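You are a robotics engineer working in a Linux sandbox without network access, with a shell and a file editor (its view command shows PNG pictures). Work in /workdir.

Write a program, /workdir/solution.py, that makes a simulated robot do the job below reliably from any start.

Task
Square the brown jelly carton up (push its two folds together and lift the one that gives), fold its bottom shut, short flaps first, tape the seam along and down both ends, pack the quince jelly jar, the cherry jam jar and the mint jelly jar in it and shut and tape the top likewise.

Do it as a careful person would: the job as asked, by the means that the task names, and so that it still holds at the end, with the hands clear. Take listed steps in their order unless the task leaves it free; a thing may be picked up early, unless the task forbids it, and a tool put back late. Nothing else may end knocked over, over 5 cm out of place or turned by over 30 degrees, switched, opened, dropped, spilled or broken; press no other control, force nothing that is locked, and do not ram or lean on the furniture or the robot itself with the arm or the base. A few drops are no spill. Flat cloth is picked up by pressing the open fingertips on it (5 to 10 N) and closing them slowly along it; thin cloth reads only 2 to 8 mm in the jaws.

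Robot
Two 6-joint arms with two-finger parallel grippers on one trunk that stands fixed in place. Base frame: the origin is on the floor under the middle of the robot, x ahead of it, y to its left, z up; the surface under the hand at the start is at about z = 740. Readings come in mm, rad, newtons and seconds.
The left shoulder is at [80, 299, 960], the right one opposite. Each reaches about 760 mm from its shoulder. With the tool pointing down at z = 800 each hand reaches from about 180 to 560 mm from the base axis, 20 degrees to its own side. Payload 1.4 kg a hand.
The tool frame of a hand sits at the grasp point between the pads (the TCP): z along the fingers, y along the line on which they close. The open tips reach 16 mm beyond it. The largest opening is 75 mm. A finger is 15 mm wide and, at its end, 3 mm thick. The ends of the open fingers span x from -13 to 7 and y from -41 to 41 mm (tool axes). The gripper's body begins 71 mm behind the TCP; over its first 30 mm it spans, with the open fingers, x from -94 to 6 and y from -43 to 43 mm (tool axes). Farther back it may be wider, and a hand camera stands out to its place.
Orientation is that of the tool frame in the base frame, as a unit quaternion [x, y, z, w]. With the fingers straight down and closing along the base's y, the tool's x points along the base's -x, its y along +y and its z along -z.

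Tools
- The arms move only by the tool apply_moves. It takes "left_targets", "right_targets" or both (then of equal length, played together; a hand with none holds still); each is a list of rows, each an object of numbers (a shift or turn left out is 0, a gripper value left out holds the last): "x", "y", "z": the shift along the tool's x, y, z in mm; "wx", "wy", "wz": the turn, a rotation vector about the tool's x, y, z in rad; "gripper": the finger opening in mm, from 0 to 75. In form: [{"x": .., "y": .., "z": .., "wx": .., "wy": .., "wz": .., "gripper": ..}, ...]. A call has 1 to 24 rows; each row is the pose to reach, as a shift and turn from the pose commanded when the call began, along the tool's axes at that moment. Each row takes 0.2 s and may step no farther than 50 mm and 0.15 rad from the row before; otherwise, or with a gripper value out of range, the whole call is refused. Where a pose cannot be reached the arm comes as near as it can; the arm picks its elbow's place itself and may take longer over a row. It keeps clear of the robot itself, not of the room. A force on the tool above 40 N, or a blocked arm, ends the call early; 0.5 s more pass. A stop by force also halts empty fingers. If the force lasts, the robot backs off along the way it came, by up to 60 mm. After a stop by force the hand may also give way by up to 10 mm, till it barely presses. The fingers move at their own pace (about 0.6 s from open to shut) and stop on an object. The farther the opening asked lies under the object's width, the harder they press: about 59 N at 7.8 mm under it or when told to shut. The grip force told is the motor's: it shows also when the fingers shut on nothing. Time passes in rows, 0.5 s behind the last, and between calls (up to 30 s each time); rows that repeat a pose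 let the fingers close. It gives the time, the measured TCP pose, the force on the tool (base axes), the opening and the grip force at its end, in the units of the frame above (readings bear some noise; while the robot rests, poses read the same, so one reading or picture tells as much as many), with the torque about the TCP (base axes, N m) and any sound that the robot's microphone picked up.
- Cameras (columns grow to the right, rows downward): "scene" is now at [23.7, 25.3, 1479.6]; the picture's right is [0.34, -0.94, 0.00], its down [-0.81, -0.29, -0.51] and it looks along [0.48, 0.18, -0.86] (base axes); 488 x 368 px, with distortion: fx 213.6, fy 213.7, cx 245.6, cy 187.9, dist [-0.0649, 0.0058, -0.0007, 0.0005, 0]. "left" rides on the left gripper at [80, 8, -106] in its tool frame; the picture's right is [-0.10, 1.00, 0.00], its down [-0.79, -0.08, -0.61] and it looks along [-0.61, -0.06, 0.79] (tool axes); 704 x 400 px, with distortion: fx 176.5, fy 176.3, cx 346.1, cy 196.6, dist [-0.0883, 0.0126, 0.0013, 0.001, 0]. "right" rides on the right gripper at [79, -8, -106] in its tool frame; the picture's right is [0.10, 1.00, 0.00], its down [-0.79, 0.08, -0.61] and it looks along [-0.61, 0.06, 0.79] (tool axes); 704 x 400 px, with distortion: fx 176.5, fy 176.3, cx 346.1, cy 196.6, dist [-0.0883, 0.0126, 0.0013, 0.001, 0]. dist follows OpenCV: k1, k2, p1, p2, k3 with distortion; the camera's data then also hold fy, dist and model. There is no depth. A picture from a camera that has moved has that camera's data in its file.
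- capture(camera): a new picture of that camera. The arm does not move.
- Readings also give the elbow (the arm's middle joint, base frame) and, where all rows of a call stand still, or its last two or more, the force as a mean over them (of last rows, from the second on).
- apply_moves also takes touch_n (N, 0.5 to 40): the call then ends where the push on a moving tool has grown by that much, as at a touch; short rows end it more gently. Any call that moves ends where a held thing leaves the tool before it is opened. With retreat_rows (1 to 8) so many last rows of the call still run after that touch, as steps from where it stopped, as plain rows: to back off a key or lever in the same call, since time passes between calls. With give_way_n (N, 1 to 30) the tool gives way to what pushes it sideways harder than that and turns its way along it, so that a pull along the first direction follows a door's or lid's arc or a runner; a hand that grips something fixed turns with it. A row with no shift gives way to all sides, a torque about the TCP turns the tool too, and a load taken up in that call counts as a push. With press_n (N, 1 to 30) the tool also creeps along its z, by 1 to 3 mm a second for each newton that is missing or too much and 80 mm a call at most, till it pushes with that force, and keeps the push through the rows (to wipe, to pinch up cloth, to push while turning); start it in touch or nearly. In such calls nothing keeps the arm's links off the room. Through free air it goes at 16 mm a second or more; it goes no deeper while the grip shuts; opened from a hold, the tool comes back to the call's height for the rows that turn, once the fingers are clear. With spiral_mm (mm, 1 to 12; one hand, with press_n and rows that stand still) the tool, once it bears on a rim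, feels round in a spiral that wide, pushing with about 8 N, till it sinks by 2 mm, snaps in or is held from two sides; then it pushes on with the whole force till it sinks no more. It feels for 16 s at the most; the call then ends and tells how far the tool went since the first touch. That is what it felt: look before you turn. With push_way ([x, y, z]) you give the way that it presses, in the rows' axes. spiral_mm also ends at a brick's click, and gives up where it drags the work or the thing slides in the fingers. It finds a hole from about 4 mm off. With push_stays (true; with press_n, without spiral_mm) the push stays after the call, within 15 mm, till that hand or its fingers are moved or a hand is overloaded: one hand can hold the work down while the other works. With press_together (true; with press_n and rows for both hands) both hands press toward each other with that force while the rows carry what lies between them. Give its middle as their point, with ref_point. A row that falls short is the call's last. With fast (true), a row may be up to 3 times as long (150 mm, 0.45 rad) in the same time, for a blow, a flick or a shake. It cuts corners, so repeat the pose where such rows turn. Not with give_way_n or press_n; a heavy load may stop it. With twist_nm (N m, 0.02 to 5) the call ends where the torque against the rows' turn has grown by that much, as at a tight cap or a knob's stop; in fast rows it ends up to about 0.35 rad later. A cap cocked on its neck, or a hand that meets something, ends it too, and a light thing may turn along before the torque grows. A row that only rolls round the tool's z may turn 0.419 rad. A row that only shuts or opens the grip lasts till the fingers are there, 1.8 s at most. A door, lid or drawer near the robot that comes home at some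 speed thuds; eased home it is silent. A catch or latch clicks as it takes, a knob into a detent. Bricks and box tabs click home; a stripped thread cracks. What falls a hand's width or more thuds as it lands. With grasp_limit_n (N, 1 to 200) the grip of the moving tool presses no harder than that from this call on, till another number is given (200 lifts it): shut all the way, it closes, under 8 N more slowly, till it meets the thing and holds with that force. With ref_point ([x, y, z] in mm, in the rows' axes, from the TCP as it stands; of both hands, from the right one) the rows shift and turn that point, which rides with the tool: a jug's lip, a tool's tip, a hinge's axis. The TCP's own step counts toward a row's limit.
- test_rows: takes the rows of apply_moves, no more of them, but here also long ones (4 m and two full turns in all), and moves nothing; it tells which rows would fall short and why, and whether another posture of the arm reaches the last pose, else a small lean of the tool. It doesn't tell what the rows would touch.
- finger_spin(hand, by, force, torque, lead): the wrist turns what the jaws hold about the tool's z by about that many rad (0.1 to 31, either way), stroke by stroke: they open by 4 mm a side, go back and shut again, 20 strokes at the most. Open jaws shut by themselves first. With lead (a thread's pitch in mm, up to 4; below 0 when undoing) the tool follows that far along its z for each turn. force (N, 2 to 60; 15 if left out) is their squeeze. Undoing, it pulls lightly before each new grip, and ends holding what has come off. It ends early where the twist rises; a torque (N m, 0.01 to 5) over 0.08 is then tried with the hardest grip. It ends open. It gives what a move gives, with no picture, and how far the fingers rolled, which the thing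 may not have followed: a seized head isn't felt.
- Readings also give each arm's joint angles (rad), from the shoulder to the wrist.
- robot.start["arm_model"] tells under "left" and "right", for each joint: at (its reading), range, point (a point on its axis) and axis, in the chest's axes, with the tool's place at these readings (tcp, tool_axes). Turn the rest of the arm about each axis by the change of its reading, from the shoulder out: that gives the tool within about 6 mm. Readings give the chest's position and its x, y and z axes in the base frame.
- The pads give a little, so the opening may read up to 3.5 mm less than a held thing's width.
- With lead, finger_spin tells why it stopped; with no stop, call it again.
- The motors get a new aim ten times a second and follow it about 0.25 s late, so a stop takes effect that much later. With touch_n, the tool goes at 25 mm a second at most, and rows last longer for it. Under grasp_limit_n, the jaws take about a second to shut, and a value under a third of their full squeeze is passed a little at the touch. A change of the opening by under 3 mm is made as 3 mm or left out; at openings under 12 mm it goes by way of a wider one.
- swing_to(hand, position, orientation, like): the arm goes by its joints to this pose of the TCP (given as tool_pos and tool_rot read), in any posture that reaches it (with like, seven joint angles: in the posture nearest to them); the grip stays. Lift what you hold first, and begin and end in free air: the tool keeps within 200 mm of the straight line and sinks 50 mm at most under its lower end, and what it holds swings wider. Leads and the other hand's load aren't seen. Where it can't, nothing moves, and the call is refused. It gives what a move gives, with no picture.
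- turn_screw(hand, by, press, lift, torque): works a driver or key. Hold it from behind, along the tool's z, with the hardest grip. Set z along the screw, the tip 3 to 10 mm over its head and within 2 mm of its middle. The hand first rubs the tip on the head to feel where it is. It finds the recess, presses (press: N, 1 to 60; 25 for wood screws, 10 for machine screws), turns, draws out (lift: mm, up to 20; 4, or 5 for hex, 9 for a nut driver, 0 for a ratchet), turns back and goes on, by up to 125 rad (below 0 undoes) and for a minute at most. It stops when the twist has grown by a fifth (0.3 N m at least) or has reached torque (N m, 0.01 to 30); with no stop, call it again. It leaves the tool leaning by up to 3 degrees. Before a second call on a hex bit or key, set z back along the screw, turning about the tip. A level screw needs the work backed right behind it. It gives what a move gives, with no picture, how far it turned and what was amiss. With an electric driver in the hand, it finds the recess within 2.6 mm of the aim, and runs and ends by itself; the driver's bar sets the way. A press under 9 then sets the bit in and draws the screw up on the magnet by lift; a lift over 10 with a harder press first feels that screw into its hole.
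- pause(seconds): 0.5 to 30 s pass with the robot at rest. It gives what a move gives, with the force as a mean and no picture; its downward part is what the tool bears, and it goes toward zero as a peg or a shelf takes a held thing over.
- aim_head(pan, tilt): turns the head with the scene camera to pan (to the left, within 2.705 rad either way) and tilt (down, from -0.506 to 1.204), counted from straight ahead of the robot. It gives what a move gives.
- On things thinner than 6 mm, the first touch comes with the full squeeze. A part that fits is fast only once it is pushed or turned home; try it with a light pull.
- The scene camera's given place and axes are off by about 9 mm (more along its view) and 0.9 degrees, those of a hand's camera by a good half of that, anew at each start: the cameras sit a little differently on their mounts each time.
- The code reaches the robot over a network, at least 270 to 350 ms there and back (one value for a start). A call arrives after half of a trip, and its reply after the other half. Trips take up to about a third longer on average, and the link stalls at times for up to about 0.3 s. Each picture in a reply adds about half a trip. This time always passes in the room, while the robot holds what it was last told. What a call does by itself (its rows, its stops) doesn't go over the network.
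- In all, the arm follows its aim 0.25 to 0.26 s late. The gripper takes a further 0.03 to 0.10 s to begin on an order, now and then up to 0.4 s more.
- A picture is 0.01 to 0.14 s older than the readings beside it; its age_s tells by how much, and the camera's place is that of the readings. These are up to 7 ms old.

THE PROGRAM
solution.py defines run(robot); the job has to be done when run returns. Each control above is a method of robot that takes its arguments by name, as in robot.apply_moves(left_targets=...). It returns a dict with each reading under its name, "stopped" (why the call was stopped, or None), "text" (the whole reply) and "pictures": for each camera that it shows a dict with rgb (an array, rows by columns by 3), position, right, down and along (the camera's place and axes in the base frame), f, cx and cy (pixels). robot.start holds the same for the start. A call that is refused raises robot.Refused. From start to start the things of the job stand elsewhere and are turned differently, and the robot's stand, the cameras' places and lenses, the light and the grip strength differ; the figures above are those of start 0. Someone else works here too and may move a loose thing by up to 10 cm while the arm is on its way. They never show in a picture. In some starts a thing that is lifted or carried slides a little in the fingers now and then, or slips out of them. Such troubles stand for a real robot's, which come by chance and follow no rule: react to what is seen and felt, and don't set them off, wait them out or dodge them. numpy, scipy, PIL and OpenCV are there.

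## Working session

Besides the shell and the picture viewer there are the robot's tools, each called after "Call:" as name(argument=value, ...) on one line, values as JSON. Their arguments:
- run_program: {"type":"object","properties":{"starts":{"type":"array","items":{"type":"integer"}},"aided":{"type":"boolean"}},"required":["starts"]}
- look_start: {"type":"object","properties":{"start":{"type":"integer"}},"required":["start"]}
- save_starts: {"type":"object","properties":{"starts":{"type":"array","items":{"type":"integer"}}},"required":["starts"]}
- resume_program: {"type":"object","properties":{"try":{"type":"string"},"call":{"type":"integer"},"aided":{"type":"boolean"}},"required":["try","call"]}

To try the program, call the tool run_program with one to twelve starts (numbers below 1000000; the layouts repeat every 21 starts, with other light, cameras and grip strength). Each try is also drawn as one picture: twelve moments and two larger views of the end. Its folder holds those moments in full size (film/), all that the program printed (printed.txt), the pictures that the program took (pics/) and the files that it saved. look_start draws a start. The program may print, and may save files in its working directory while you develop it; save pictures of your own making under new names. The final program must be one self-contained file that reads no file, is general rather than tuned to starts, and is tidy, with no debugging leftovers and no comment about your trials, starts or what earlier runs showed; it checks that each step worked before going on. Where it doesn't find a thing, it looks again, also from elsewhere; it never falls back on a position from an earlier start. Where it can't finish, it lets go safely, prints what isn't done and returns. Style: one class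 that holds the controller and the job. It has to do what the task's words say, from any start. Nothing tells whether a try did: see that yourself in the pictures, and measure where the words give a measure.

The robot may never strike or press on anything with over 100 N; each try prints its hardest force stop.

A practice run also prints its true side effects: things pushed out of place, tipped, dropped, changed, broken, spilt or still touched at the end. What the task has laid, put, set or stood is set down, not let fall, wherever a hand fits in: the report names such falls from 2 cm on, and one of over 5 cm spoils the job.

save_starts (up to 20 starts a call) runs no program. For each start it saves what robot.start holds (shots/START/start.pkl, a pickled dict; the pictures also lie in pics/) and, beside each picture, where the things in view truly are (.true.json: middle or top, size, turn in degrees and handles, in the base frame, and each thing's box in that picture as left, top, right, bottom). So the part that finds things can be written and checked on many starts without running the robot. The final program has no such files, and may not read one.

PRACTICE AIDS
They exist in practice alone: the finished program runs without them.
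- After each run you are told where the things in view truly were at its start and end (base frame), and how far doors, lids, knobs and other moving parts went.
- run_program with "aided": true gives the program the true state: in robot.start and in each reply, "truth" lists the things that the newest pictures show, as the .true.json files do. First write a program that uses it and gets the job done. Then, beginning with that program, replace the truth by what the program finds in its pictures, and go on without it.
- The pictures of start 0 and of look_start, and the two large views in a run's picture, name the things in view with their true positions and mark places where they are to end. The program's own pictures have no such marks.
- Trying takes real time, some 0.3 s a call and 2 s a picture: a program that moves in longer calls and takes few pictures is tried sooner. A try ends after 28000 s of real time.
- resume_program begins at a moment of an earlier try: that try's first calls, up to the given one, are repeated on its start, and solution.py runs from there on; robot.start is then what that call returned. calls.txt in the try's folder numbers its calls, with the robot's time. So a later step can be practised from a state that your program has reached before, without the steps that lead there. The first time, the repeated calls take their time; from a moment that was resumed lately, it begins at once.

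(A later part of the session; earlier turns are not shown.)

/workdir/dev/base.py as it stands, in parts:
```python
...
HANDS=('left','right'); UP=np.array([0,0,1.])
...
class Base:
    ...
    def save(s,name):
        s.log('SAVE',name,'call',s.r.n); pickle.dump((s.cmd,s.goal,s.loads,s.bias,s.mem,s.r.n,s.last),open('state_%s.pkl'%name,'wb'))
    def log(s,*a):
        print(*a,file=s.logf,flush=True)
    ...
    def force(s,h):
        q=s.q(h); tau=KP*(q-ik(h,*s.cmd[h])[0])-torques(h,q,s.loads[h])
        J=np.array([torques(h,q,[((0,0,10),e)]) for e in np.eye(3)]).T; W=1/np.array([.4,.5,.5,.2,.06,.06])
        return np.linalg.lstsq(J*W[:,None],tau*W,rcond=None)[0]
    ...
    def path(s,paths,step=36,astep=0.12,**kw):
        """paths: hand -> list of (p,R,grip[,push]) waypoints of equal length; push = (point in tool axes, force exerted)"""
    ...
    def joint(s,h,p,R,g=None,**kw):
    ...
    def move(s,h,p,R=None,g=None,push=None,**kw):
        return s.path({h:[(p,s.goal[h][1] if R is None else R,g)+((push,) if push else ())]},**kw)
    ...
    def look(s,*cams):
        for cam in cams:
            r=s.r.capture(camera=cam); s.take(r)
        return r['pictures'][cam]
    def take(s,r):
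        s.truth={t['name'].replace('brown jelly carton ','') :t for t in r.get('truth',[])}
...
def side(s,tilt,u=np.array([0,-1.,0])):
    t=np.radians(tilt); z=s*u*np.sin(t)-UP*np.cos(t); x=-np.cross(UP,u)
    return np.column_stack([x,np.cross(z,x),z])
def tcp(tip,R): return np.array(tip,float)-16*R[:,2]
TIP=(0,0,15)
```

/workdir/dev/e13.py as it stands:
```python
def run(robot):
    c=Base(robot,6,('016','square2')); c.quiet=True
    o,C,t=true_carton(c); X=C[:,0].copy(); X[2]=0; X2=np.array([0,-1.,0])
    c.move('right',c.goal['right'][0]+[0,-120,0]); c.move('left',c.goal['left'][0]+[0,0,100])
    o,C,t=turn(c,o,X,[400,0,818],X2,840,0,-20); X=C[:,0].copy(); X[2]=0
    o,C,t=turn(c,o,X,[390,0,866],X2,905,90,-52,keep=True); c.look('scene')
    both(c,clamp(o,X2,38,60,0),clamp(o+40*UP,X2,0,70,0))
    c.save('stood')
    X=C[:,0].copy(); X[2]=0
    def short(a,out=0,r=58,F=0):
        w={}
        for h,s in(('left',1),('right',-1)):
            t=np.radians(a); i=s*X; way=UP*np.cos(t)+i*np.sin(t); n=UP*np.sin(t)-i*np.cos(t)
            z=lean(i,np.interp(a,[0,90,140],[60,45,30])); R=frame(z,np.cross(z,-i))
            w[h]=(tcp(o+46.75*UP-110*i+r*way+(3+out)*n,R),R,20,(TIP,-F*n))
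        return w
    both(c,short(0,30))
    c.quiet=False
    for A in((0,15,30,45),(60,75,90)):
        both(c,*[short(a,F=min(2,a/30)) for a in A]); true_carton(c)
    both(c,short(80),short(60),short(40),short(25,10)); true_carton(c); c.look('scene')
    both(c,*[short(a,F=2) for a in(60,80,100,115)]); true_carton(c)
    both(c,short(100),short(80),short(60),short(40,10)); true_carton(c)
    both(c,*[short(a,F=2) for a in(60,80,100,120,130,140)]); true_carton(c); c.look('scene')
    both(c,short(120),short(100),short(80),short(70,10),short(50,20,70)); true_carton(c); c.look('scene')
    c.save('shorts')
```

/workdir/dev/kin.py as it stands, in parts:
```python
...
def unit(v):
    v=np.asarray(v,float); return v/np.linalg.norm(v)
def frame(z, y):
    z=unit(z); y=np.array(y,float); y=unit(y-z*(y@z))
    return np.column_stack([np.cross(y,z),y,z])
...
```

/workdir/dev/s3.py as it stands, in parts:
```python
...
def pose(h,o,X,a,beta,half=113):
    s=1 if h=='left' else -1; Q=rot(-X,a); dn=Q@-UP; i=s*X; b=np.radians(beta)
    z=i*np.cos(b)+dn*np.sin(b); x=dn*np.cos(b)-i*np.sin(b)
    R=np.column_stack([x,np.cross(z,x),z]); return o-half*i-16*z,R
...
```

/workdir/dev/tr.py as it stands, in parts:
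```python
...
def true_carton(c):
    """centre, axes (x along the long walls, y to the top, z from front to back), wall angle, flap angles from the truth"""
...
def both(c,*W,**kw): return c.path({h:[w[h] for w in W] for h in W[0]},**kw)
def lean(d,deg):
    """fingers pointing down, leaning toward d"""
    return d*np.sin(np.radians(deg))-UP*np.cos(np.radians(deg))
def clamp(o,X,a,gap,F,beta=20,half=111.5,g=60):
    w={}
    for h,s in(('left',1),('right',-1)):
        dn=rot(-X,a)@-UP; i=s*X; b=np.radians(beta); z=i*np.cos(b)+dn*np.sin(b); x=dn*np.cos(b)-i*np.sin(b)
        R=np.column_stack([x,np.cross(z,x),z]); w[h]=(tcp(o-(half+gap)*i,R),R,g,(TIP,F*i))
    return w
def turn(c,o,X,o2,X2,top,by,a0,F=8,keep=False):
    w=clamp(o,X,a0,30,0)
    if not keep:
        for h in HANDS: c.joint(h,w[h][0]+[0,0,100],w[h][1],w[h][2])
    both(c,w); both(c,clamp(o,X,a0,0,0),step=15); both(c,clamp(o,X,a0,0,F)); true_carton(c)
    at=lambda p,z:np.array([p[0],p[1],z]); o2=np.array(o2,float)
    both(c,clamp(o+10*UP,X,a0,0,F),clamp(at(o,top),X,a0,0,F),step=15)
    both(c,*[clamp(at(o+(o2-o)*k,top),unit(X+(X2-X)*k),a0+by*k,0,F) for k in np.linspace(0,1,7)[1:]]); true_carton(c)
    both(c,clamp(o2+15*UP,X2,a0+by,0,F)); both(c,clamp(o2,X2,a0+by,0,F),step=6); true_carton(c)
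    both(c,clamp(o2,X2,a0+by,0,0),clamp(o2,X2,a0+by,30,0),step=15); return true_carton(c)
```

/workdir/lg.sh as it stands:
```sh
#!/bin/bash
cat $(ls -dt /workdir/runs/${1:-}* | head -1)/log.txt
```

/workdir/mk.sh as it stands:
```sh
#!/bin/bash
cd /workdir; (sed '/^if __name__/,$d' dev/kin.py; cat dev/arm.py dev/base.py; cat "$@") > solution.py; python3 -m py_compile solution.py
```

View /workdir/tmp/m.png

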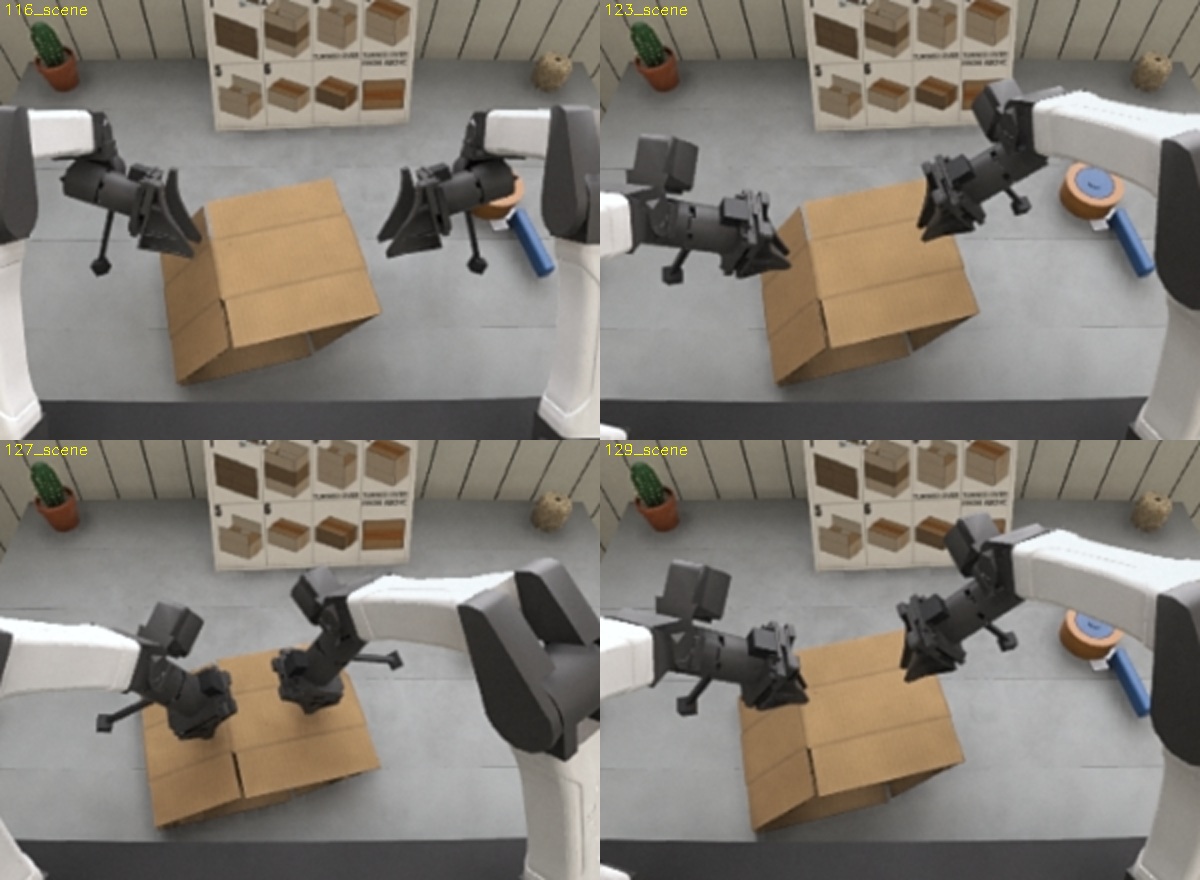

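```bash
cd /workdir && python3 - <<'EOF'
s=open('dev/tr.py').read()
s=s.replace("""    both(c,*[clamp(at(o+(o2-o)*k,top),unit(X+(X2-X)*k),a0+by*k,0,F) for k in np.linspace(0,1,7)[1:]]); true_carton(c)""","""    both(c,clamp(at(o2,top),X2,a0,0,F),*[clamp(at(o2,top),X2,a0+by*k,0,F) for k in np.linspace(0,1,7)[1:]],step=15); true_carton(c)""")
s=s.replace("w[h][0]+[0,0,100],w[h][1],w[h][2])\n    both(c,w); both(c,clamp(o,X,a0,0,0)","w[h][0]+[0,0,100],w[h][1],w[h][2])\n    both(c,w); both(c,clamp(o,X,a0,0,0)")
s=s.replace("    if not keep:\n        for h in HANDS: c.joint(h,w[h][0]+[0,0,100],w[h][1],w[h][2])","    if not keep:\n        for h in HANDS: c.joint(h,*clamp(o+60*UP,X,a0,30,0)[h][:3]) or c.move(h,*clamp(o+60*UP,X,a0,30,0)[h][:3])")
open('dev/tr.py','w').write(s)
s=open('dev/e13.py').read()
s=s.replace("    o,C,t=turn(c,o,X,[400,0,818],X2,840,0,-20); X=C[:,0].copy(); X[2]=0\n","").replace("905,90,-52,keep=True); c.look('scene')","905,90,-50); c.look('scene')\n    if abs(C[2,1])<0.95: return")
open('dev/e13.py','w').write(s)
EOF
./mk.sh dev/tr.py dev/e13.py
```

```text
(no output)
```

Call:
resume_program(try="016_start6", call=68, aided=true)

```text
start 6: the program ran to its end; ended at 143 s after 13 calls; force stops 0; side effects: jelly carton back top is still touched; picture: runs/020_start6/film.png
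truly, at the start (base frame, mm): quince jelly jar middle [517.0, 249.0, 776.0], turned 7.0 degrees; brown jelly carton inside top [435.0, 36.0, 818.0], turned -104.0 degrees; cherry jam jar middle [635.0, -6.0, 776.0], turned -33.0 degrees; mint jelly jar middle [336.0, -267.0, 776.0], turned -78.0 degrees; brown jelly carton back bottom flap middle [356.0, -99.0, 751.0], turned to 0.0 degrees (shut 90.0, open 0.0); brown jelly carton left bottom flap middle [404.0, 80.0, 748.0], turned to 0.0 degrees (shut 90.0, open 0.0); brown jelly carton back wall middle [442.0, -121.0, 751.0], turned to 178.0 degrees (shut 90.0, open 0.0); brown jelly carton front bottom flap middle [392.0, 46.0, 742.0], turned to 0.0 degrees (shut 90.0, open 0.0); brown jelly carton left wall middle [487.0, 59.0, 748.0], turned to 2.0 degrees (shut 90.0, open 0.0); brown jelly carton back top flap middle [528.0, -142.0, 751.0], turned to 0.0 degrees (shut 90.0, open 0.0); brown jelly carton left top flap middle [569.0, 38.0, 748.0], turned to 0.0 degrees (shut 90.0, open 0.0); blue tape gun middle [539.0, -406.0, 769.0], turned 10.0 degrees
truly, at the end (base frame, mm): brown jelly carton middle [352.0, 145.0, 742.0], turned -71.0 degrees; quince jelly jar middle [300.0, 559.0, 776.0], turned 7.0 degrees; brown jelly carton inside top [310.0, 131.0, 818.0], turned -71.0 degrees; cherry jam jar middle [397.0, 558.0, 776.0], turned 8.0 degrees; mint jelly jar middle [273.0, -598.0, 776.0], turned -79.0 degrees; brown jelly carton left top flap middle [415.0, 225.0, 795.0], turned to -1.2 degrees (shut 90.0, open 0.0); brown jelly carton left wall middle [334.0, 197.0, 795.0], turned to 41.5 degrees (shut 90.0, open 0.0); brown jelly carton back wall middle [388.0, 38.0, 845.0], turned to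 138.6 degrees (shut 90.0, open 0.0); brown jelly carton back top flap middle [472.0, 67.0, 845.0], turned to 0.0 degrees (shut 90.0, open 0.0); brown jelly carton right bottom flap middle [324.0, -40.0, 792.0], turned to 1.0 degrees (shut 90.0, open 0.0); brown jelly carton right wall middle [405.0, -14.0, 792.0], turned to 41.5 degrees (shut 90.0, open 0.0); brown jelly carton left bottom flap middle [254.0, 170.0, 795.0], turned to 0.0 degrees (shut 90.0, open 0.0); brown jelly carton back bottom flap middle [303.0, 10.0, 845.0], turned to 0.0 degrees (shut 90.0, open 0.0); brown jelly carton right top flap middle [486.0, 13.0, 792.0], turned to -0.1 degrees (shut 90.0, open 0.0); brown jelly carton front bottom flap middle [268.0, 117.0, 742.0], turned to 0.7 degrees (shut 90.0, open 0.0); blue tape gun middle [539.0, -406.0, 769.0], turned 10.0 degrees
truly, parts that move: brown jelly carton back bottom flap turns from 90 (shut) to 0 (open) degrees: 0 at the start, 0 to 0 on the way, 0 at the end; brown jelly carton left bottom flap turns from 90 (shut) to 0 (open) degrees: 0 at the start, 0 to 0 on the way, 0 at the end; brown jelly carton back wall turns from 90 (shut) to 0 (open) degrees: 178 at the start, 91.6 to 178 on the way, 138.6 at the end; brown jelly carton front bottom flap turns from 90 (shut) to 0 (open) degrees: 0 at the start, 0 to 0.7 on the way, 0.7 at the end; brown jelly carton left wall turns from 90 (shut) to 0 (open) degrees: 2 at the start, 2 to 88.4 on the way, 41.5 at the end; brown jelly carton back top flap turns from 90 (shut) to 0 (open) degrees: 0 at the start, 0 to 0 on the way, 0 at the end; brown jelly carton left top flap turns from 90 (shut) to 0 (open) degrees: 0 at the start, -1.7 to 0 on the way, -1.2 at the end; brown jelly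 carton right wall turns from 90 (shut) to 0 (open) degrees: 82.7 at the start, 35.2 to 88.4 on the way, 41.5 at the end
```

```bash
cd /workdir && ./lg.sh | grep -v LIMIT; python3 v.py L 2 2 '*scene:100,70,400,290'
```

```text
  CARTON [408.  50. 818.] X [-0.01 -1.    0.  ] Y [ 1.   -0.01  0.  ] open 82.7 bb=0 bt=0 fb=0 lb=0 lt=-0 rb=-0 rt=-0
  CARTON [411.  50. 819.] X [ 0.02 -1.   -0.  ] Y [1.   0.02 0.  ] open 88.2 bb=0 bt=0 fb=0 lb=0 lt=-0 rb=-0 rt=-0
  CARTON [386.  22. 868.] X [ 0.32 -0.84  0.44] Y [ 0.94  0.33 -0.07] open 50.4 bb=0 bt=0 fb=0 lb=0 lt=-0 rb=2 rt=-0
  CARTON [373.  51. 831.] X [ 0.26 -0.94  0.24] Y [ 0.96  0.25 -0.08] open 35.2 bb=0 bt=0 fb=0 lb=0 lt=-2 rb=1 rt=-0
  CARTON [370.  92. 794.] X [ 0.32 -0.95 -0.01] Y [0.95 0.32 0.  ] open 41.5 bb=0 bt=0 fb=1 lb=0 lt=-1 rb=1 rt=-0
/workdir/runs/020_start6 1 (440, 600, 3)
```

View /workdir/tmp/m.png

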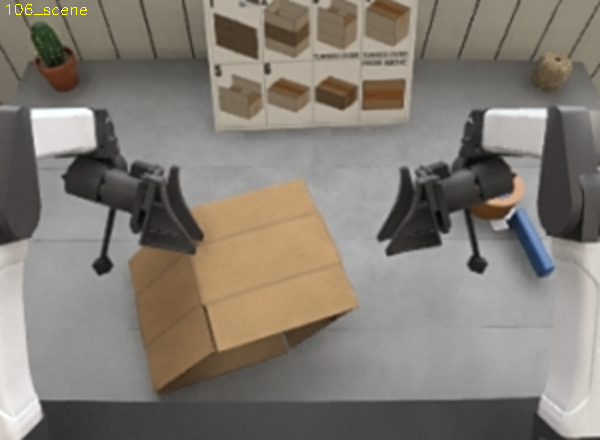

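```bash
cd /workdir && ls runs/020_start6/film; tail -15 runs/020_start6/calls.txt | cut -c1-200; ./lg.sh | grep LIMIT; python3 - <<'EOF'
import cv2,glob,numpy as np
F=sorted(glob.glob('/workdir/runs/020_start6/film/*'))[5:11]
I=[cv2.imread(f) for f in F]; print(I[0].shape)
I=[cv2.resize(i,None,fx=500/i.shape[1],fy=500/i.shape[1]) for i in I]
cv2.imwrite('/workdir/tmp/m.png',np.vstack([np.hstack(I[:3]),np.hstack(I[3:6])]))
EOF
```

```text
00_112s.png
01_112s.png
02_123s.png
03_123s.png
04_130s.png
05_130s.png
06_139s.png
07_139s.png
08_143s.png
09_143s.png
10_143s.png
11_143s.png
67 112.3 s capture
68 114.9 s apply_moves
69 116.6 s apply_moves
70 118.0 s apply_moves
71 122.7 s apply_moves
72 127.4 s apply_moves
73 128.8 s apply_moves
74 130.0 s apply_moves
75 131.0 s apply_moves
76 133.3 s apply_moves
77 138.6 s apply_moves
78 139.7 s apply_moves
79 141.1 s apply_moves
80 142.5 s apply_moves
81 142.8 s capture
LIMIT left [405. 207. 882.] [-0.14  0.29  2.45 -0.03  0.29 -2.09] -0.03
LIMIT left [405. 207. 852.] [-0.14  0.41  2.47 -0.17  0.28 -2.09] -0.03
LIMIT left [405. 207. 822.] [-0.14  0.54  2.48 -0.31  0.28 -2.09] -0.03
(400, 640, 3)
```

View /workdir/tmp/m.png

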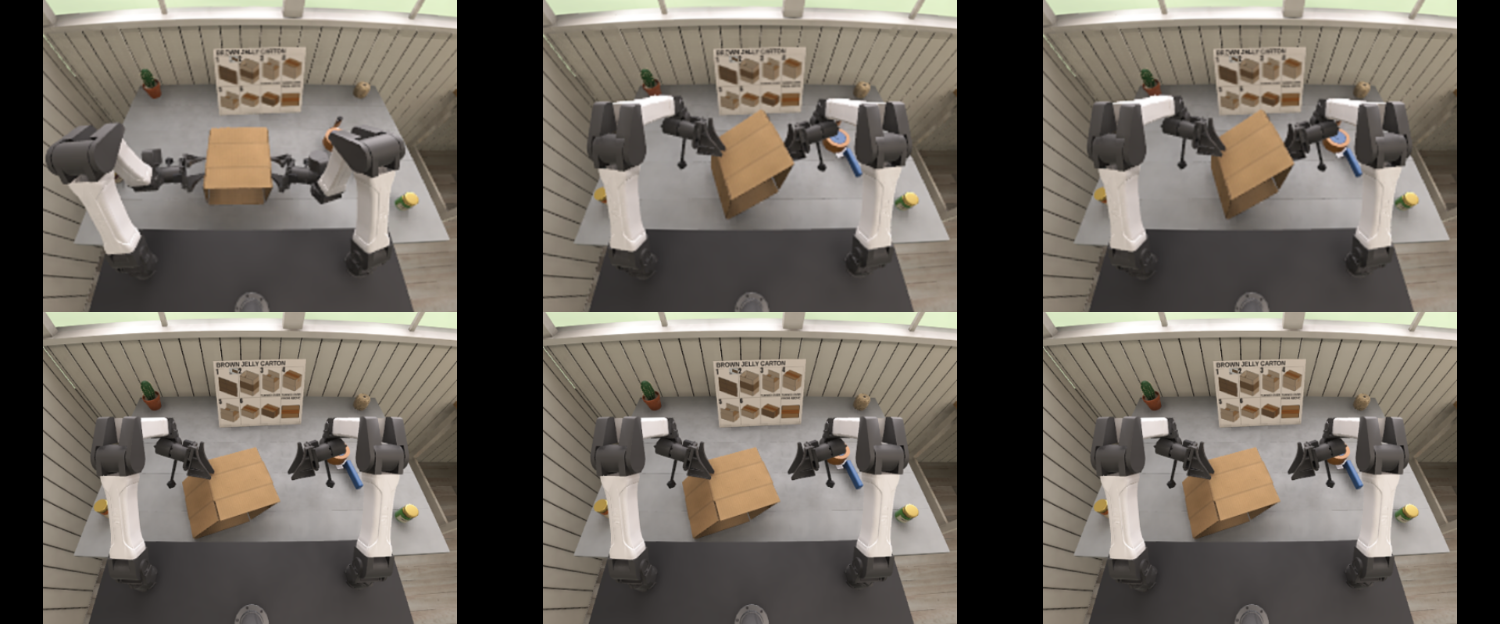

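```bash
cd /workdir && cat > dev/e14.py <<'EOF'
def run(robot):
    c=Base(robot,6,('008','ready')); c.quiet=True
    for h in HANDS: c.move(h,c.goal[h][0]+[0,0,60])
    t=np.array([400,-110,753.]); R=side(-1,30)
    c.move('right',tcp(t+30*UP,R),R); c.move('right',tcp(t-2*UP,R)); c.move('right',tcp(t,R),push=(TIP,-25*UP))
    d=np.array([0,1.,0])
    for name,z,g in(('down',-UP,0),('-x20',lean(np.array([1.,0,0]),-20),0),('+x20',lean(np.array([1.,0,0]),20),0),('open down',-UP,40),('open -x20',lean(np.array([1.,0,0]),-20),40),('y30',lean(-d,30),0)):
        R=frame(z,d); p=np.array([390,110,749.])
        c.move('left',tcp(p+25*UP,R),R,g); c.move('left',tcp(p-2*UP,R)); c.move('left',tcp(p,R),push=(TIP,-12*UP))
        for k in(1,0):
            c.path({'left':[(tcp(p+k*45*d,R),R,None,(TIP,-12*UP))]},step=4); T=c.truth.get('left wall')
            c.log(name,k,(c.pose('left')[0]-c.goal['left'][0]).round(),c.force('left').round(1),np.round(c.last['left_ft_force'],1),T and T['centre'])
        c.move('left',tcp(p+25*UP,R))
EOF
./mk.sh dev/tr.py dev/e14.py
```

```text
(no output)
```

Call:
resume_program(try="008_start6", call=39, aided=true)

```text
start 6: the program ran to its end; ended at 151 s after 41 calls; force stops 0; side effects: jelly carton back is still touched; picture: runs/021_start6/film.png
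truly, at the start (base frame, mm): quince jelly jar middle [517.0, 249.0, 776.0], turned 7.0 degrees; brown jelly carton inside top [435.0, 36.0, 818.0], turned -104.0 degrees; cherry jam jar middle [635.0, -6.0, 776.0], turned -33.0 degrees; mint jelly jar middle [336.0, -267.0, 776.0], turned -78.0 degrees; brown jelly carton back bottom flap middle [356.0, -99.0, 751.0], turned to 0.0 degrees (shut 90.0, open 0.0); brown jelly carton left bottom flap middle [404.0, 80.0, 748.0], turned to 0.0 degrees (shut 90.0, open 0.0); brown jelly carton back wall middle [442.0, -121.0, 751.0], turned to 178.0 degrees (shut 90.0, open 0.0); brown jelly carton front bottom flap middle [392.0, 46.0, 742.0], turned to 0.0 degrees (shut 90.0, open 0.0); brown jelly carton left wall middle [487.0, 59.0, 748.0], turned to 2.0 degrees (shut 90.0, open 0.0); brown jelly carton back top flap middle [528.0, -142.0, 751.0], turned to 0.0 degrees (shut 90.0, open 0.0); brown jelly carton left top flap middle [569.0, 38.0, 748.0], turned to 0.0 degrees (shut 90.0, open 0.0); blue tape gun middle [539.0, -406.0, 769.0], turned 10.0 degrees
truly, at the end (base frame, mm): brown jelly carton middle [408.0, 66.0, 746.0], turned -90.0 degrees; quince jelly jar middle [300.0, 559.0, 776.0], turned 7.0 degrees; brown jelly carton inside top [363.0, 63.0, 822.0], turned -90.0 degrees; cherry jam jar middle [397.0, 558.0, 776.0], turned 8.0 degrees; mint jelly jar middle [273.0, -598.0, 776.0], turned -79.0 degrees; brown jelly carton back wall middle [409.0, -84.0, 749.0], turned to 178.0 degrees (shut 90.0, open 0.0); brown jelly carton left wall middle [408.0, 101.0, 753.0], turned to 2.0 degrees (shut 90.0, open 0.0); brown jelly carton left bottom flap middle [323.0, 101.0, 753.0], turned to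 0.0 degrees (shut 90.0, open 0.0); brown jelly carton back bottom flap middle [320.0, -85.0, 749.0], turned to 0.0 degrees (shut 90.0, open 0.0); brown jelly carton front bottom flap middle [319.0, 66.0, 746.0], turned to 0.1 degrees (shut 90.0, open 0.0); brown jelly carton back top flap middle [498.0, -83.0, 749.0], turned to 0.0 degrees (shut 90.0, open 0.0); brown jelly carton left top flap middle [493.0, 102.0, 753.0], turned to -0.0 degrees (shut 90.0, open 0.0); brown jelly carton front top flap middle [497.0, 67.0, 746.0], turned to 0.1 degrees (shut 90.0, open 0.0); blue tape gun middle [539.0, -406.0, 769.0], turned 10.0 degrees
truly, parts that move: brown jelly carton back bottom flap turns from 90 (shut) to 0 (open) degrees: 0 at the start, 0 to 0 on the way, 0 at the end; brown jelly carton left bottom flap turns from 90 (shut) to 0 (open) degrees: 0 at the start, 0 to 0 on the way, 0 at the end; brown jelly carton back wall turns from 90 (shut) to 0 (open) degrees: 178 at the start, 178 to 178 on the way, 178 at the end; brown jelly carton front bottom flap turns from 90 (shut) to 0 (open) degrees: 0 at the start, 0 to 0.1 on the way, 0.1 at the end; brown jelly carton left wall turns from 90 (shut) to 0 (open) degrees: 2 at the start, 2 to 2 on the way, 2 at the end; brown jelly carton back top flap turns from 90 (shut) to 0 (open) degrees: 0 at the start, 0 to 0 on the way, 0 at the end; brown jelly carton left top flap turns from 90 (shut) to 0 (open) degrees: 0 at the start, 0 to 0 on the way, -0 at the end; brown jelly carton right wall turns from 90 (shut) to 0 (open) degrees: 2 at the start, 2 to 2 on the way, 2 at the end
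```

```bash
cd /workdir && ./lg.sh
```

```text
down 1 [  2. -37.  -1.] [-1.  -9.5  9.7] [ 0.8 -6.3  9.3] [408.0, 101.0, 748.0]
down 0 [ 2.  2. -1.] [-0.4 -0.1 13.5] [-0.5  1.5 13.1] [408.0, 101.0, 748.0]
-x20 1 [  1. -32.   1.] [-1.2 -8.1 12.8] [-4.6 -5.3 11.1] [408.0, 102.0, 748.0]
-x20 0 [1. 6. 0.] [-0.3  0.8 14.4] [-0.8  2.7 12.6] [408.0, 102.0, 748.0]
+x20 1 [  2. -37.   1.] [  1.4 -10.    6. ] [ 1.1 -7.3 10.8] [408.0, 102.0, 748.0]
+x20 0 [2. 0. 1.] [-0.6 -0.4 13.9] [-1.4  2.1 14.6] [408.0, 102.0, 748.0]
open down 1 [  2. -39.   1.] [-0.9 -9.7 10.1] [ 3.6 -9.   9.8] [408.0, 102.0, 748.0]
open down 0 [ 1. -1. -1.] [-0.8 -1.3 13.4] [-0.8  2.1 12.1] [408.0, 102.0, 748.0]
open -x20 1 [  1. -31.   2.] [-1.1 -7.8 13.2] [ 1.9 -6.5  9.6] [408.0, 102.0, 748.0]
open -x20 0 [1. 8. 1.] [-0.8  0.3 15.2] [-0.5  2.9 12.7] [408.0, 102.0, 748.0]
y30 1 [ -1. -17.  -1.] [ 0.4 -8.5 10. ] [ 1.4 -5.   6.2] [408.0, 101.0, 749.0]
y30 0 [-1. 22. -2.] [-2.   6.8 21.1] [ 0.3  9.4 17.4] [408.0, 101.0, 748.0]
```

```bash
cd /workdir && cat > dev/e15.py <<'EOF'
def run(robot):
    c=Base(robot,6,('016','square2')); c.quiet=True
    o,C,t=true_carton(c); X=C[:,0].copy(); X[2]=0; X2=np.array([0,-1.,0]); a0=-50; F=8
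    c.move('right',c.goal['right'][0]+[0,-120,0]); c.move('left',c.goal['left'][0]+[0,0,100])
    for h in HANDS: c.joint(h,*clamp(o+60*UP,X,a0,30,0)[h][:3]) or c.move(h,*clamp(o+60*UP,X,a0,30,0)[h][:3])
    both(c,clamp(o,X,a0,30,0)); both(c,clamp(o,X,a0,0,0),step=15); both(c,clamp(o,X,a0,0,F)); c.save('clamped')
    def st():
        m,C,t=true_carton(c)
        for h in HANDS:
            p,R=c.pose(h); g=c.last[h+'_grip_width']/2
            c.log('     ',h[0],[(C.T@(p+R@[0,s*g,16]-m)).round().tolist() for s in(-1,1)],c.force(h).round(1))
    st()
    both(c,clamp(o+40*UP,X,a0,0,F),step=10); st()
    o=np.array([400,0,905.]); both(c,clamp(o,X2,a0,0,F),step=10); st()
    c.last=c.r.pause(seconds=3); c.take(c.last); st()
    for a in(5,10,15,20,30,40):
        both(c,clamp(o,X2,a0+a,0,F),astep=0.03); st()
    c.look('left','right')
EOF
./mk.sh dev/tr.py dev/e15.py
```

```text
(no output)
```

Call:
resume_program(try="016_start6", call=68, aided=true)

```text
start 6: the program ran to its end; ended at 150 s after 18 calls; force stops 0; side effects: jelly carton right is still touched; jelly carton left is still touched; jelly carton right bottom is still touched; picture: runs/022_start6/film.png
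truly, at the start (base frame, mm): quince jelly jar middle [517.0, 249.0, 776.0], turned 7.0 degrees; brown jelly carton inside top [435.0, 36.0, 818.0], turned -104.0 degrees; cherry jam jar middle [635.0, -6.0, 776.0], turned -33.0 degrees; mint jelly jar middle [336.0, -267.0, 776.0], turned -78.0 degrees; brown jelly carton back bottom flap middle [356.0, -99.0, 751.0], turned to 0.0 degrees (shut 90.0, open 0.0); brown jelly carton left bottom flap middle [404.0, 80.0, 748.0], turned to 0.0 degrees (shut 90.0, open 0.0); brown jelly carton back wall middle [442.0, -121.0, 751.0], turned to 178.0 degrees (shut 90.0, open 0.0); brown jelly carton front bottom flap middle [392.0, 46.0, 742.0], turned to 0.0 degrees (shut 90.0, open 0.0); brown jelly carton left wall middle [487.0, 59.0, 748.0], turned to 2.0 degrees (shut 90.0, open 0.0); brown jelly carton back top flap middle [528.0, -142.0, 751.0], turned to 0.0 degrees (shut 90.0, open 0.0); brown jelly carton left top flap middle [569.0, 38.0, 748.0], turned to 0.0 degrees (shut 90.0, open 0.0); blue tape gun middle [539.0, -406.0, 769.0], turned 10.0 degrees
truly, at the end (base frame, mm): brown jelly carton middle [374.0, 30.0, 804.0], turned -76.0 degrees; quince jelly jar middle [300.0, 559.0, 776.0], turned 7.0 degrees; cherry jam jar middle [397.0, 558.0, 776.0], turned 8.0 degrees; brown jelly carton right wall middle [420.0, -91.0, 910.0], turned to 53.8 degrees (shut 90.0, open 0.0); brown jelly carton right bottom flap middle [339.0, -104.0, 930.0], turned to -0.0 degrees (shut 90.0, open 0.0); brown jelly carton left wall middle [369.0, 115.0, 841.0], turned to 53.8 degrees (shut 90.0, open 0.0); brown jelly carton back wall middle [415.0, -6.0, 947.0], turned to 126.2 degrees (shut 90.0, open 0.0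); brown jelly carton left top flap middle [450.0, 129.0, 821.0], turned to -0.0 degrees (shut 90.0, open 0.0); brown jelly carton right top flap middle [501.0, -77.0, 890.0], turned to -0.0 degrees (shut 90.0, open 0.0); brown jelly carton left bottom flap middle [288.0, 102.0, 862.0], turned to 0.0 degrees (shut 90.0, open 0.0); brown jelly carton back bottom flap middle [330.0, -20.0, 968.0], turned to 0.0 degrees (shut 90.0, open 0.0); brown jelly carton back top flap middle [500.0, 8.0, 926.0], turned to 0.0 degrees (shut 90.0, open 0.0); brown jelly carton front top flap middle [459.0, 45.0, 784.0], turned to 1.0 degrees (shut 90.0, open 0.0); brown jelly carton front bottom flap middle [289.0, 16.0, 825.0], turned to 0.1 degrees (shut 90.0, open 0.0); blue tape gun middle [539.0, -406.0, 769.0], turned 10.0 degrees
truly, parts that move: brown jelly carton back bottom flap turns from 90 (shut) to 0 (open) degrees: 0 at the start, 0 to 0 on the way, 0 at the end; brown jelly carton left bottom flap turns from 90 (shut) to 0 (open) degrees: 0 at the start, 0 to 0 on the way, 0 at the end; brown jelly carton back wall turns from 90 (shut) to 0 (open) degrees: 178 at the start, 91.1 to 178 on the way, 126.2 at the end; brown jelly carton front bottom flap turns from 90 (shut) to 0 (open) degrees: 0 at the start, 0 to 0.1 on the way, 0.1 at the end; brown jelly carton left wall turns from 90 (shut) to 0 (open) degrees: 2 at the start, 2 to 88.9 on the way, 53.8 at the end; brown jelly carton back top flap turns from 90 (shut) to 0 (open) degrees: 0 at the start, 0 to 0 on the way, 0 at the end; brown jelly carton left top flap turns from 90 (shut) to 0 (open) degrees: 0 at the start, 0 to 0 on the way, -0 at the end; brown jelly carton right wall turns from 90 (shut)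 to 0 (open) degrees: 82.7 at the start, 53.8 to 88.9 on the way, 53.8 at the end
```

```bash
cd /workdir && ./lg.sh | grep -v LIMIT | cut -c1-90
```

```text
  CARTON [408.  50. 818.] X [-0.01 -1.    0.  ] Y [ 1.   -0.01  0.  ] open 82.7 bb=0 bt=0 
SAVE clamped call 75
  CARTON [411.  50. 819.] X [ 0.01 -1.   -0.  ] Y [1.   0.01 0.  ] open 88.9 bb=0 bt=0 fb=
      l [[-114.0, -17.0, -23.0], [-114.0, 21.0, 23.0]] [0.3 9.6 0.3]
      r [[113.0, 19.0, 23.0], [112.0, -20.0, -24.0]] [ 1.3 -8.4 -0.9]
  CARTON [410.  50. 852.] X [ 0.02 -1.   -0.  ] Y [ 1.    0.02 -0.02] open 88.8 bb=0 bt=0 
      l [[-114.0, -18.0, -22.0], [-114.0, 20.0, 24.0]] [ 0.5  9.  -1.2]
      r [[114.0, 19.0, 24.0], [113.0, -20.0, -23.0]] [ 1.5 -7.5 -2. ]
  CARTON [402.  -1. 897.] X [ 0.02 -1.    0.  ] Y [ 1.    0.02 -0.03] open 88.2 bb=0 bt=0 
      l [[-114.0, -19.0, -22.0], [-113.0, 18.0, 25.0]] [ 2.6  6.7 -2.4]
      r [[114.0, 19.0, 23.0], [113.0, -20.0, -23.0]] [ 3.2 -6.7 -4.3]
  CARTON [402.  -1. 897.] X [ 0.02 -1.   -0.  ] Y [ 1.    0.02 -0.03] open 88.3 bb=0 bt=0 
      l [[-114.0, -19.0, -22.0], [-114.0, 18.0, 24.0]] [ 2.3  7.  -2.4]
      r [[114.0, 19.0, 23.0], [113.0, -20.0, -23.0]] [ 3.2 -6.7 -4.3]
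  CARTON [402.  -2. 897.] X [ 0.03 -1.    0.01] Y [ 0.99  0.03 -0.11] open 87.5 bb=0 bt=0 
      l [[-115.0, -19.0, -22.0], [-113.0, 19.0, 25.0]] [ 2.5  6.5 -2.9]
      r [[114.0, 18.0, 23.0], [112.0, -21.0, -24.0]] [ 3.  -7.  -3.7]
  CARTON [402.  -2. 897.] X [ 0.02 -1.    0.  ] Y [ 0.98  0.02 -0.19] open 87.6 bb=0 bt=0 
      l [[-115.0, -19.0, -22.0], [-114.0, 19.0, 24.0]] [ 1.9  6.9 -2.7]
      r [[115.0, 18.0, 23.0], [113.0, -20.0, -24.0]] [ 2.1 -8.  -3.5]
  CARTON [406.  -2. 902.] X [ 0.08 -1.    0.05] Y [ 0.96  0.06 -0.28] open 82.7 bb=0 bt=0 
      l [[-116.0, -19.0, -21.0], [-111.0, 19.0, 25.0]] [ 1.4  7.2 -2.5]
      r [[115.0, 10.0, 11.0], [110.0, -28.0, -35.0]] [ 1.9 -8.1 -2.3]
  CARTON [403.  -0. 894.] X [ 0.17 -0.95  0.26] Y [ 0.93  0.07 -0.36] open 67.2 bb=0 bt=0 
      l [[-109.0, -27.0, 12.0], [-92.0, 12.0, 54.0]] [ 0.2  5.2 -2.7]
      r [[116.0, 7.0, 2.0], [99.0, -31.0, -42.0]] [ 2.2 -6.  -2.3]
  CARTON [396.   7. 877.] X [ 0.21 -0.92  0.33] Y [ 0.97  0.14 -0.21] open 58.3 bb=0 bt=0 
      l [[-83.0, -27.0, 50.0], [-63.0, 23.0, 76.0]] [-0.8  2.7 -0.5]
      r [[120.0, 2.0, 6.0], [103.0, -49.0, -22.0]] [ 0.9 -3.7 -0. ]
  CARTON [395.  12. 876.] X [ 0.23 -0.92  0.32] Y [ 0.96  0.16 -0.23] open 53.8 bb=0 bt=0 
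      l [[-75.0, -27.0, 54.0], [-55.0, 26.0, 73.0]] [ 0.3  0.9 -1. ]
      r [[121.0, 1.0, 4.0], [106.0, -54.0, -17.0]] [ 0.6 -1.8 -0.6]
```

```bash
cd /workdir && cat > dev/e15.py <<'EOF'
def run(robot):
    c=Base(robot,6,('022','clamped')); c.quiet=True
    o,C,t=true_carton(c); X=np.array([0,-1.,0]); a0=-50; F=8
    def st():
        m,C,t=true_carton(c)
        for h in HANDS:
            p,R=c.pose(h); g=c.last[h+'_grip_width']/2
            c.log('     ',h[0],[(C.T@(p+R@[0,s*g,16]-m)).round().tolist() for s in(-1,1)],c.force(h).round(1),np.degrees(Rot.from_matrix(R@c.goal[h][1].T).as_rotvec()).round(1))
    o=np.array([400,0,830.]); both(c,clamp(o,X,a0,0,F),step=10); st()
    c.last=c.r.pause(seconds=20); c.take(c.last); st()
    o[2]=818; both(c,clamp(o,X,a0,0,F),step=5); both(c,clamp(o,X,a0,0,0),clamp(o,X,a0,20,0),step=10); st()
    for a,beta in((-20,8),(-20,20)):
        c.log('a',a,'beta',beta)
        both(c,clamp(o,X,a,20,0,beta)); both(c,clamp(o,X,a,2,0,beta),step=6); st()
        for F in(2,4,6,8):
            both(c,clamp(o,X,a,2,F,beta)); st()
            if c.mem['open']<72: break
        c.look('left','right')
        both(c,clamp(o,X,a,2,0,beta),clamp(o,X,a,20,0,beta),step=10); st()
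EOF
./mk.sh dev/tr.py dev/e15.py
```

```text
(no output)
```

Call:
resume_program(try="022_start6", call=75, aided=true)

```text
start 6: the program ran to its end; ended at 176 s after 21 calls; force stops 0; side effects: none; picture: runs/023_start6/film.png
truly, at the start (base frame, mm): quince jelly jar middle [517.0, 249.0, 776.0], turned 7.0 degrees; brown jelly carton inside top [435.0, 36.0, 818.0], turned -104.0 degrees; cherry jam jar middle [635.0, -6.0, 776.0], turned -33.0 degrees; mint jelly jar middle [336.0, -267.0, 776.0], turned -78.0 degrees; brown jelly carton back bottom flap middle [356.0, -99.0, 751.0], turned to 0.0 degrees (shut 90.0, open 0.0); brown jelly carton left bottom flap middle [404.0, 80.0, 748.0], turned to 0.0 degrees (shut 90.0, open 0.0); brown jelly carton back wall middle [442.0, -121.0, 751.0], turned to 178.0 degrees (shut 90.0, open 0.0); brown jelly carton front bottom flap middle [392.0, 46.0, 742.0], turned to 0.0 degrees (shut 90.0, open 0.0); brown jelly carton left wall middle [487.0, 59.0, 748.0], turned to 2.0 degrees (shut 90.0, open 0.0); brown jelly carton back top flap middle [528.0, -142.0, 751.0], turned to 0.0 degrees (shut 90.0, open 0.0); brown jelly carton left top flap middle [569.0, 38.0, 748.0], turned to 0.0 degrees (shut 90.0, open 0.0); blue tape gun middle [539.0, -406.0, 769.0], turned 10.0 degrees
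truly, at the end (base frame, mm): brown jelly carton middle [409.0, 31.0, 742.0], turned -82.0 degrees; cherry jam jar middle [397.0, 558.0, 776.0], turned 8.0 degrees; brown jelly carton left wall middle [398.0, 115.0, 814.0], turned to 68.7 degrees (shut 90.0, open 0.0); brown jelly carton right wall middle [428.0, -106.0, 813.0], turned to 68.7 degrees (shut 90.0, open 0.0); brown jelly carton right bottom flap middle [343.0, -117.0, 813.0], turned to 0.6 degrees (shut 90.0, open 0.0); brown jelly carton left top flap middle [482.0, 126.0, 814.0], turned to -0.0 degrees (shut 90.0, open 0.0); brown jelly carton left bottom flap middle [314.0, 104.0, 814.0], turned to 0.0 degrees (shut 90.0, open 0.0); brown jelly carton right top flap middle [512.0, -95.0, 813.0], turned to -0.0 degrees (shut 90.0, open 0.0); brown jelly carton back wall middle [417.0, -23.0, 885.0], turned to 111.3 degrees (shut 90.0, open 0.0); brown jelly carton back bottom flap middle [328.0, -34.0, 885.0], turned to 0.0 degrees (shut 90.0, open 0.0); brown jelly carton front top flap middle [497.0, 43.0, 742.0], turned to 1.1 degrees (shut 90.0, open 0.0); brown jelly carton front bottom flap middle [321.0, 20.0, 742.0], turned to 0.1 degrees (shut 90.0, open 0.0); brown jelly carton back top flap middle [505.0, -11.0, 885.0], turned to 0.0 degrees (shut 90.0, open 0.0); blue tape gun middle [539.0, -406.0, 769.0], turned 10.0 degrees
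truly, parts that move: brown jelly carton back bottom flap turns from 90 (shut) to 0 (open) degrees: 0 at the start, 0 to 0 on the way, 0 at the end; brown jelly carton left bottom flap turns from 90 (shut) to 0 (open) degrees: 0 at the start, 0 to 0 on the way, 0 at the end; brown jelly carton back wall turns from 90 (shut) to 0 (open) degrees: 178 at the start, 91 to 178 on the way, 111.3 at the end; brown jelly carton front bottom flap turns from 90 (shut) to 0 (open) degrees: 0 at the start, 0 to 0.1 on the way, 0.1 at the end; brown jelly carton left wall turns from 90 (shut) to 0 (open) degrees: 2 at the start, 2 to 89 on the way, 68.7 at the end; brown jelly carton back top flap turns from 90 (shut) to 0 (open) degrees: 0 at the start, 0 to 0 on the way, 0 at the end; brown jelly carton left top flap turns from 90 (shut) to 0 (open) degrees: 0 at the start, 0 to 0 on the way, -0 at the end; brown jelly carton right wall turns from 90 (shut) to 0 (open) degrees: 82.7 at the start, 59.9 to 89 on the way, 68.7 at the end
```

```bash
cd /workdir && ./lg.sh | sed 's/ bb=.*//' | cut -c1-110
```

```text
  CARTON [411.  50. 819.] X [ 0.01 -1.   -0.  ] Y [1.   0.01 0.  ] open 88.9
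  CARTON [402.  -1. 824.] X [ 0.03 -1.   -0.02] Y [ 1.    0.03 -0.02] open 89.0
      l [[-113.0, -18.0, -23.0], [-113.0, 20.0, 24.0]] [ 0.8  7.8 -1.3] [ 0.   0.7 -0.2]
      r [[114.0, 19.0, 23.0], [113.0, -19.0, -23.0]] [ 3.2 -6.7 -4. ] [-0.9  1.  -1.5]
  CARTON [402.  -2. 824.] X [ 0.03 -1.   -0.02] Y [ 1.    0.03 -0.02] open 88.9
      l [[-114.0, -18.0, -23.0], [-113.0, 20.0, 23.0]] [ 0.8  7.7 -1.2] [ 0.1  0.8 -0.3]
      r [[114.0, 19.0, 23.0], [113.0, -19.0, -23.0]] [ 2.9 -7.  -3.6] [-0.9  1.  -1.4]
  CARTON [404.  -8. 818.] X [ 0.03 -1.    0.  ] Y [1.   0.03 0.  ] open 82.7
      l [[-139.0, -19.0, -26.0], [-138.0, 20.0, 19.0]] [ 0.8 -1.7 -1.9] [-0.2  0.6  0.2]
      r [[124.0, 14.0, 19.0], [122.0, -25.0, -27.0]] [ 1.1  2.3 -2.5] [ 0.1  0.2 -0.4]
a -20 beta 8
  CARTON [403.  -1. 818.] X [ 0.03 -1.    0.  ] Y [1.   0.03 0.  ] open 82.2
      l [[-116.0, -26.0, -10.0], [-114.0, 30.0, 10.0]] [ 0.4 -0.2  0. ] [ 0.  -0.2 -0. ]
      r [[116.0, 25.0, 11.0], [113.0, -32.0, -10.0]] [-0.9 -1.6  0.1] [ 0.1 -0.2 -0.5]
  CARTON [403.  -0. 818.] X [ 0.04 -1.    0.  ] Y [1.   0.04 0.  ] open 82.5
      l [[-115.0, -27.0, -10.0], [-112.0, 30.0, 10.0]] [0.7 1.2 0.3] [-0.2  0.  -0.4]
      r [[115.0, 25.0, 11.0], [113.0, -32.0, -10.0]] [ 0.2 -2.1 -0. ] [ 0.1 -0.4 -0.1]
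  CARTON [403.  -0. 818.] X [ 0.04 -1.    0.  ] Y [1.   0.04 0.  ] open 82.6
      l [[-114.0, -26.0, -10.0], [-112.0, 30.0, 10.0]] [-0.4  4.  -0.7] [-0.2  0.1 -0.1]
      r [[115.0, 24.0, 11.0], [113.0, -32.0, -10.0]] [-0.6 -4.9 -0.4] [ 0.1 -0.3 -0.3]
  CARTON [403.  -0. 818.] X [ 0.04 -1.    0.  ] Y [1.   0.04 0.  ] open 83.3
      l [[-114.0, -26.0, -10.0], [-111.0, 30.0, 10.0]] [ 0.4  5.3 -0. ] [-0.5 -0.  -0.6]
      r [[114.0, 24.0, 11.0], [112.0, -32.0, -11.0]] [ 2.8 -4.2  0.3] [-0.  -1.1  0.3]
  CARTON [402.  -0. 818.] X [ 0.04 -1.    0.  ] Y [1.   0.04 0.  ] open 83.2
      l [[-114.0, -26.0, -9.0], [-111.0, 30.0, 11.0]] [ 0.5  7.2 -0.2] [-0.5 -0.2 -0.7]
      r [[114.0, 24.0, 11.0], [111.0, -33.0, -10.0]] [ 0.7 -7.4 -0.6] [ 0.2 -0.7  0.2]
  CARTON [402.  -2. 818.] X [ 0.04 -1.    0.  ] Y [1.   0.04 0.  ] open 82.1
      l [[-133.0, -24.0, -10.0], [-131.0, 32.0, 11.0]] [-0.9 -0.2 -0.7] [-0.  -0.1  0. ]
      r [[130.0, 23.0, 11.0], [128.0, -34.0, -10.0]] [-1.3  0.4 -0.1] [0.3 0.1 0. ]
a -20 beta 20
  CARTON [403.   0. 818.] X [ 0.04 -1.   -0.  ] Y [1.   0.04 0.  ] open 81.9
      l [[-116.0, -25.0, -13.0], [-114.0, 31.0, 7.0]] [-0.5  0.7  0.2] [-0.2  0.3  0.3]
      r [[117.0, 23.0, 9.0], [115.0, -34.0, -11.0]] [-0.7 -1.3  0.9] [ 0.2  0.4 -0.3]
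  CARTON [403.   0. 818.] X [ 0.04 -1.   -0.  ] Y [ 1.    0.04 -0.  ] open 81.7
      l [[-116.0, -25.0, -12.0], [-113.0, 31.0, 9.0]] [-0.4  2.7  0.4] [-0.5 -0.1  0. ]
      r [[117.0, 23.0, 9.0], [114.0, -33.0, -12.0]] [-0.3 -3.  -0.1] [-0.   0.2 -0.5]
  CARTON [405.  -2. 827.] X [ 0.06 -0.99  0.09] Y [ 1.    0.06 -0.  ] open 74.4
      l [[-116.0, -27.0, -10.0], [-111.0, 29.0, 10.0]] [-0.1  3.1 -0.3] [-0.8  0.1 -0.7]
      r [[112.0, 18.0, -12.0], [107.0, -39.0, -32.0]] [ 0.4 -3.1 -1.9] [-0.2  0.2 -0.2]
  CARTON [406.  -4. 840.] X [ 0.08 -0.97  0.22] Y [1.   0.08 0.01] open 59.9
      l [[-115.0, -31.0, -4.0], [-105.0, 25.0, 14.0]] [ 0.2  1.6 -1.1] [-1.6  0.2 -2.3]
      r [[98.0, 8.0, -34.0], [90.0, -49.0, -52.0]] [-0.1 -2.5 -1.1] [1.2 0.8 1.7]
  CARTON [413.   4. 813.] X [ 0.13 -0.99 -0.  ] Y [ 0.99  0.13 -0.  ] open 68.7
      l [[-131.0, -25.0, -9.0], [-124.0, 31.0, 12.0]] [-0.2 -0.7 -0.9] [-0.1  0.3  0.1]
      r [[136.0, -3.0, 11.0], [129.0, -59.0, -9.0]] [-0.1  1.3 -1.3] [-0.1  0.6 -0. ]
```

```bash
cd /workdir && sed -i 's/def clamp(o,X,a,gap,F,beta=20,half=111.5,g=60)/def clamp(o,X,a,gap,F,beta=10,half=113,g=60)/' dev/tr.py && python3 - <<'EOF'
s=open('dev/e13.py').read()
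a=s.index("    c=Base("); b=s.index("    if abs(C[2,1])")
s=s[:a]+"""    c=Base(robot,6,('022','clamped')); c.quiet=True
    o,C,t=true_carton(c); X=X2=np.array([0,-1.,0])
    both(c,clamp(np.array([400,0,830.]),X,-50,0,8,20),step=10); o=np.array([400,0,818.]); both(c,clamp(o,X,-50,0,8,20),step=5); both(c,clamp(o,X,-50,0,0,20),clamp(o,X,-50,25,0,20),step=10)
    o,C,t=true_carton(c); X=C[:,0].copy(); X[2]=0; c.save('centred')
    o,C,t=turn(c,o,X,[390,0,866],X2,905,90,-50,keep=True); c.look('scene')
"""+s[b:]
s=s.replace("both(c,clamp(o,X2,38,60,0),clamp(o+40*UP,X2,0,70,0))","both(c,clamp(o+40*UP,X2,10,40,0,25))")
open('dev/e13.py','w').write(s)
EOF
./mk.sh dev/tr.py dev/e13.py
```

```text
(no output)
```

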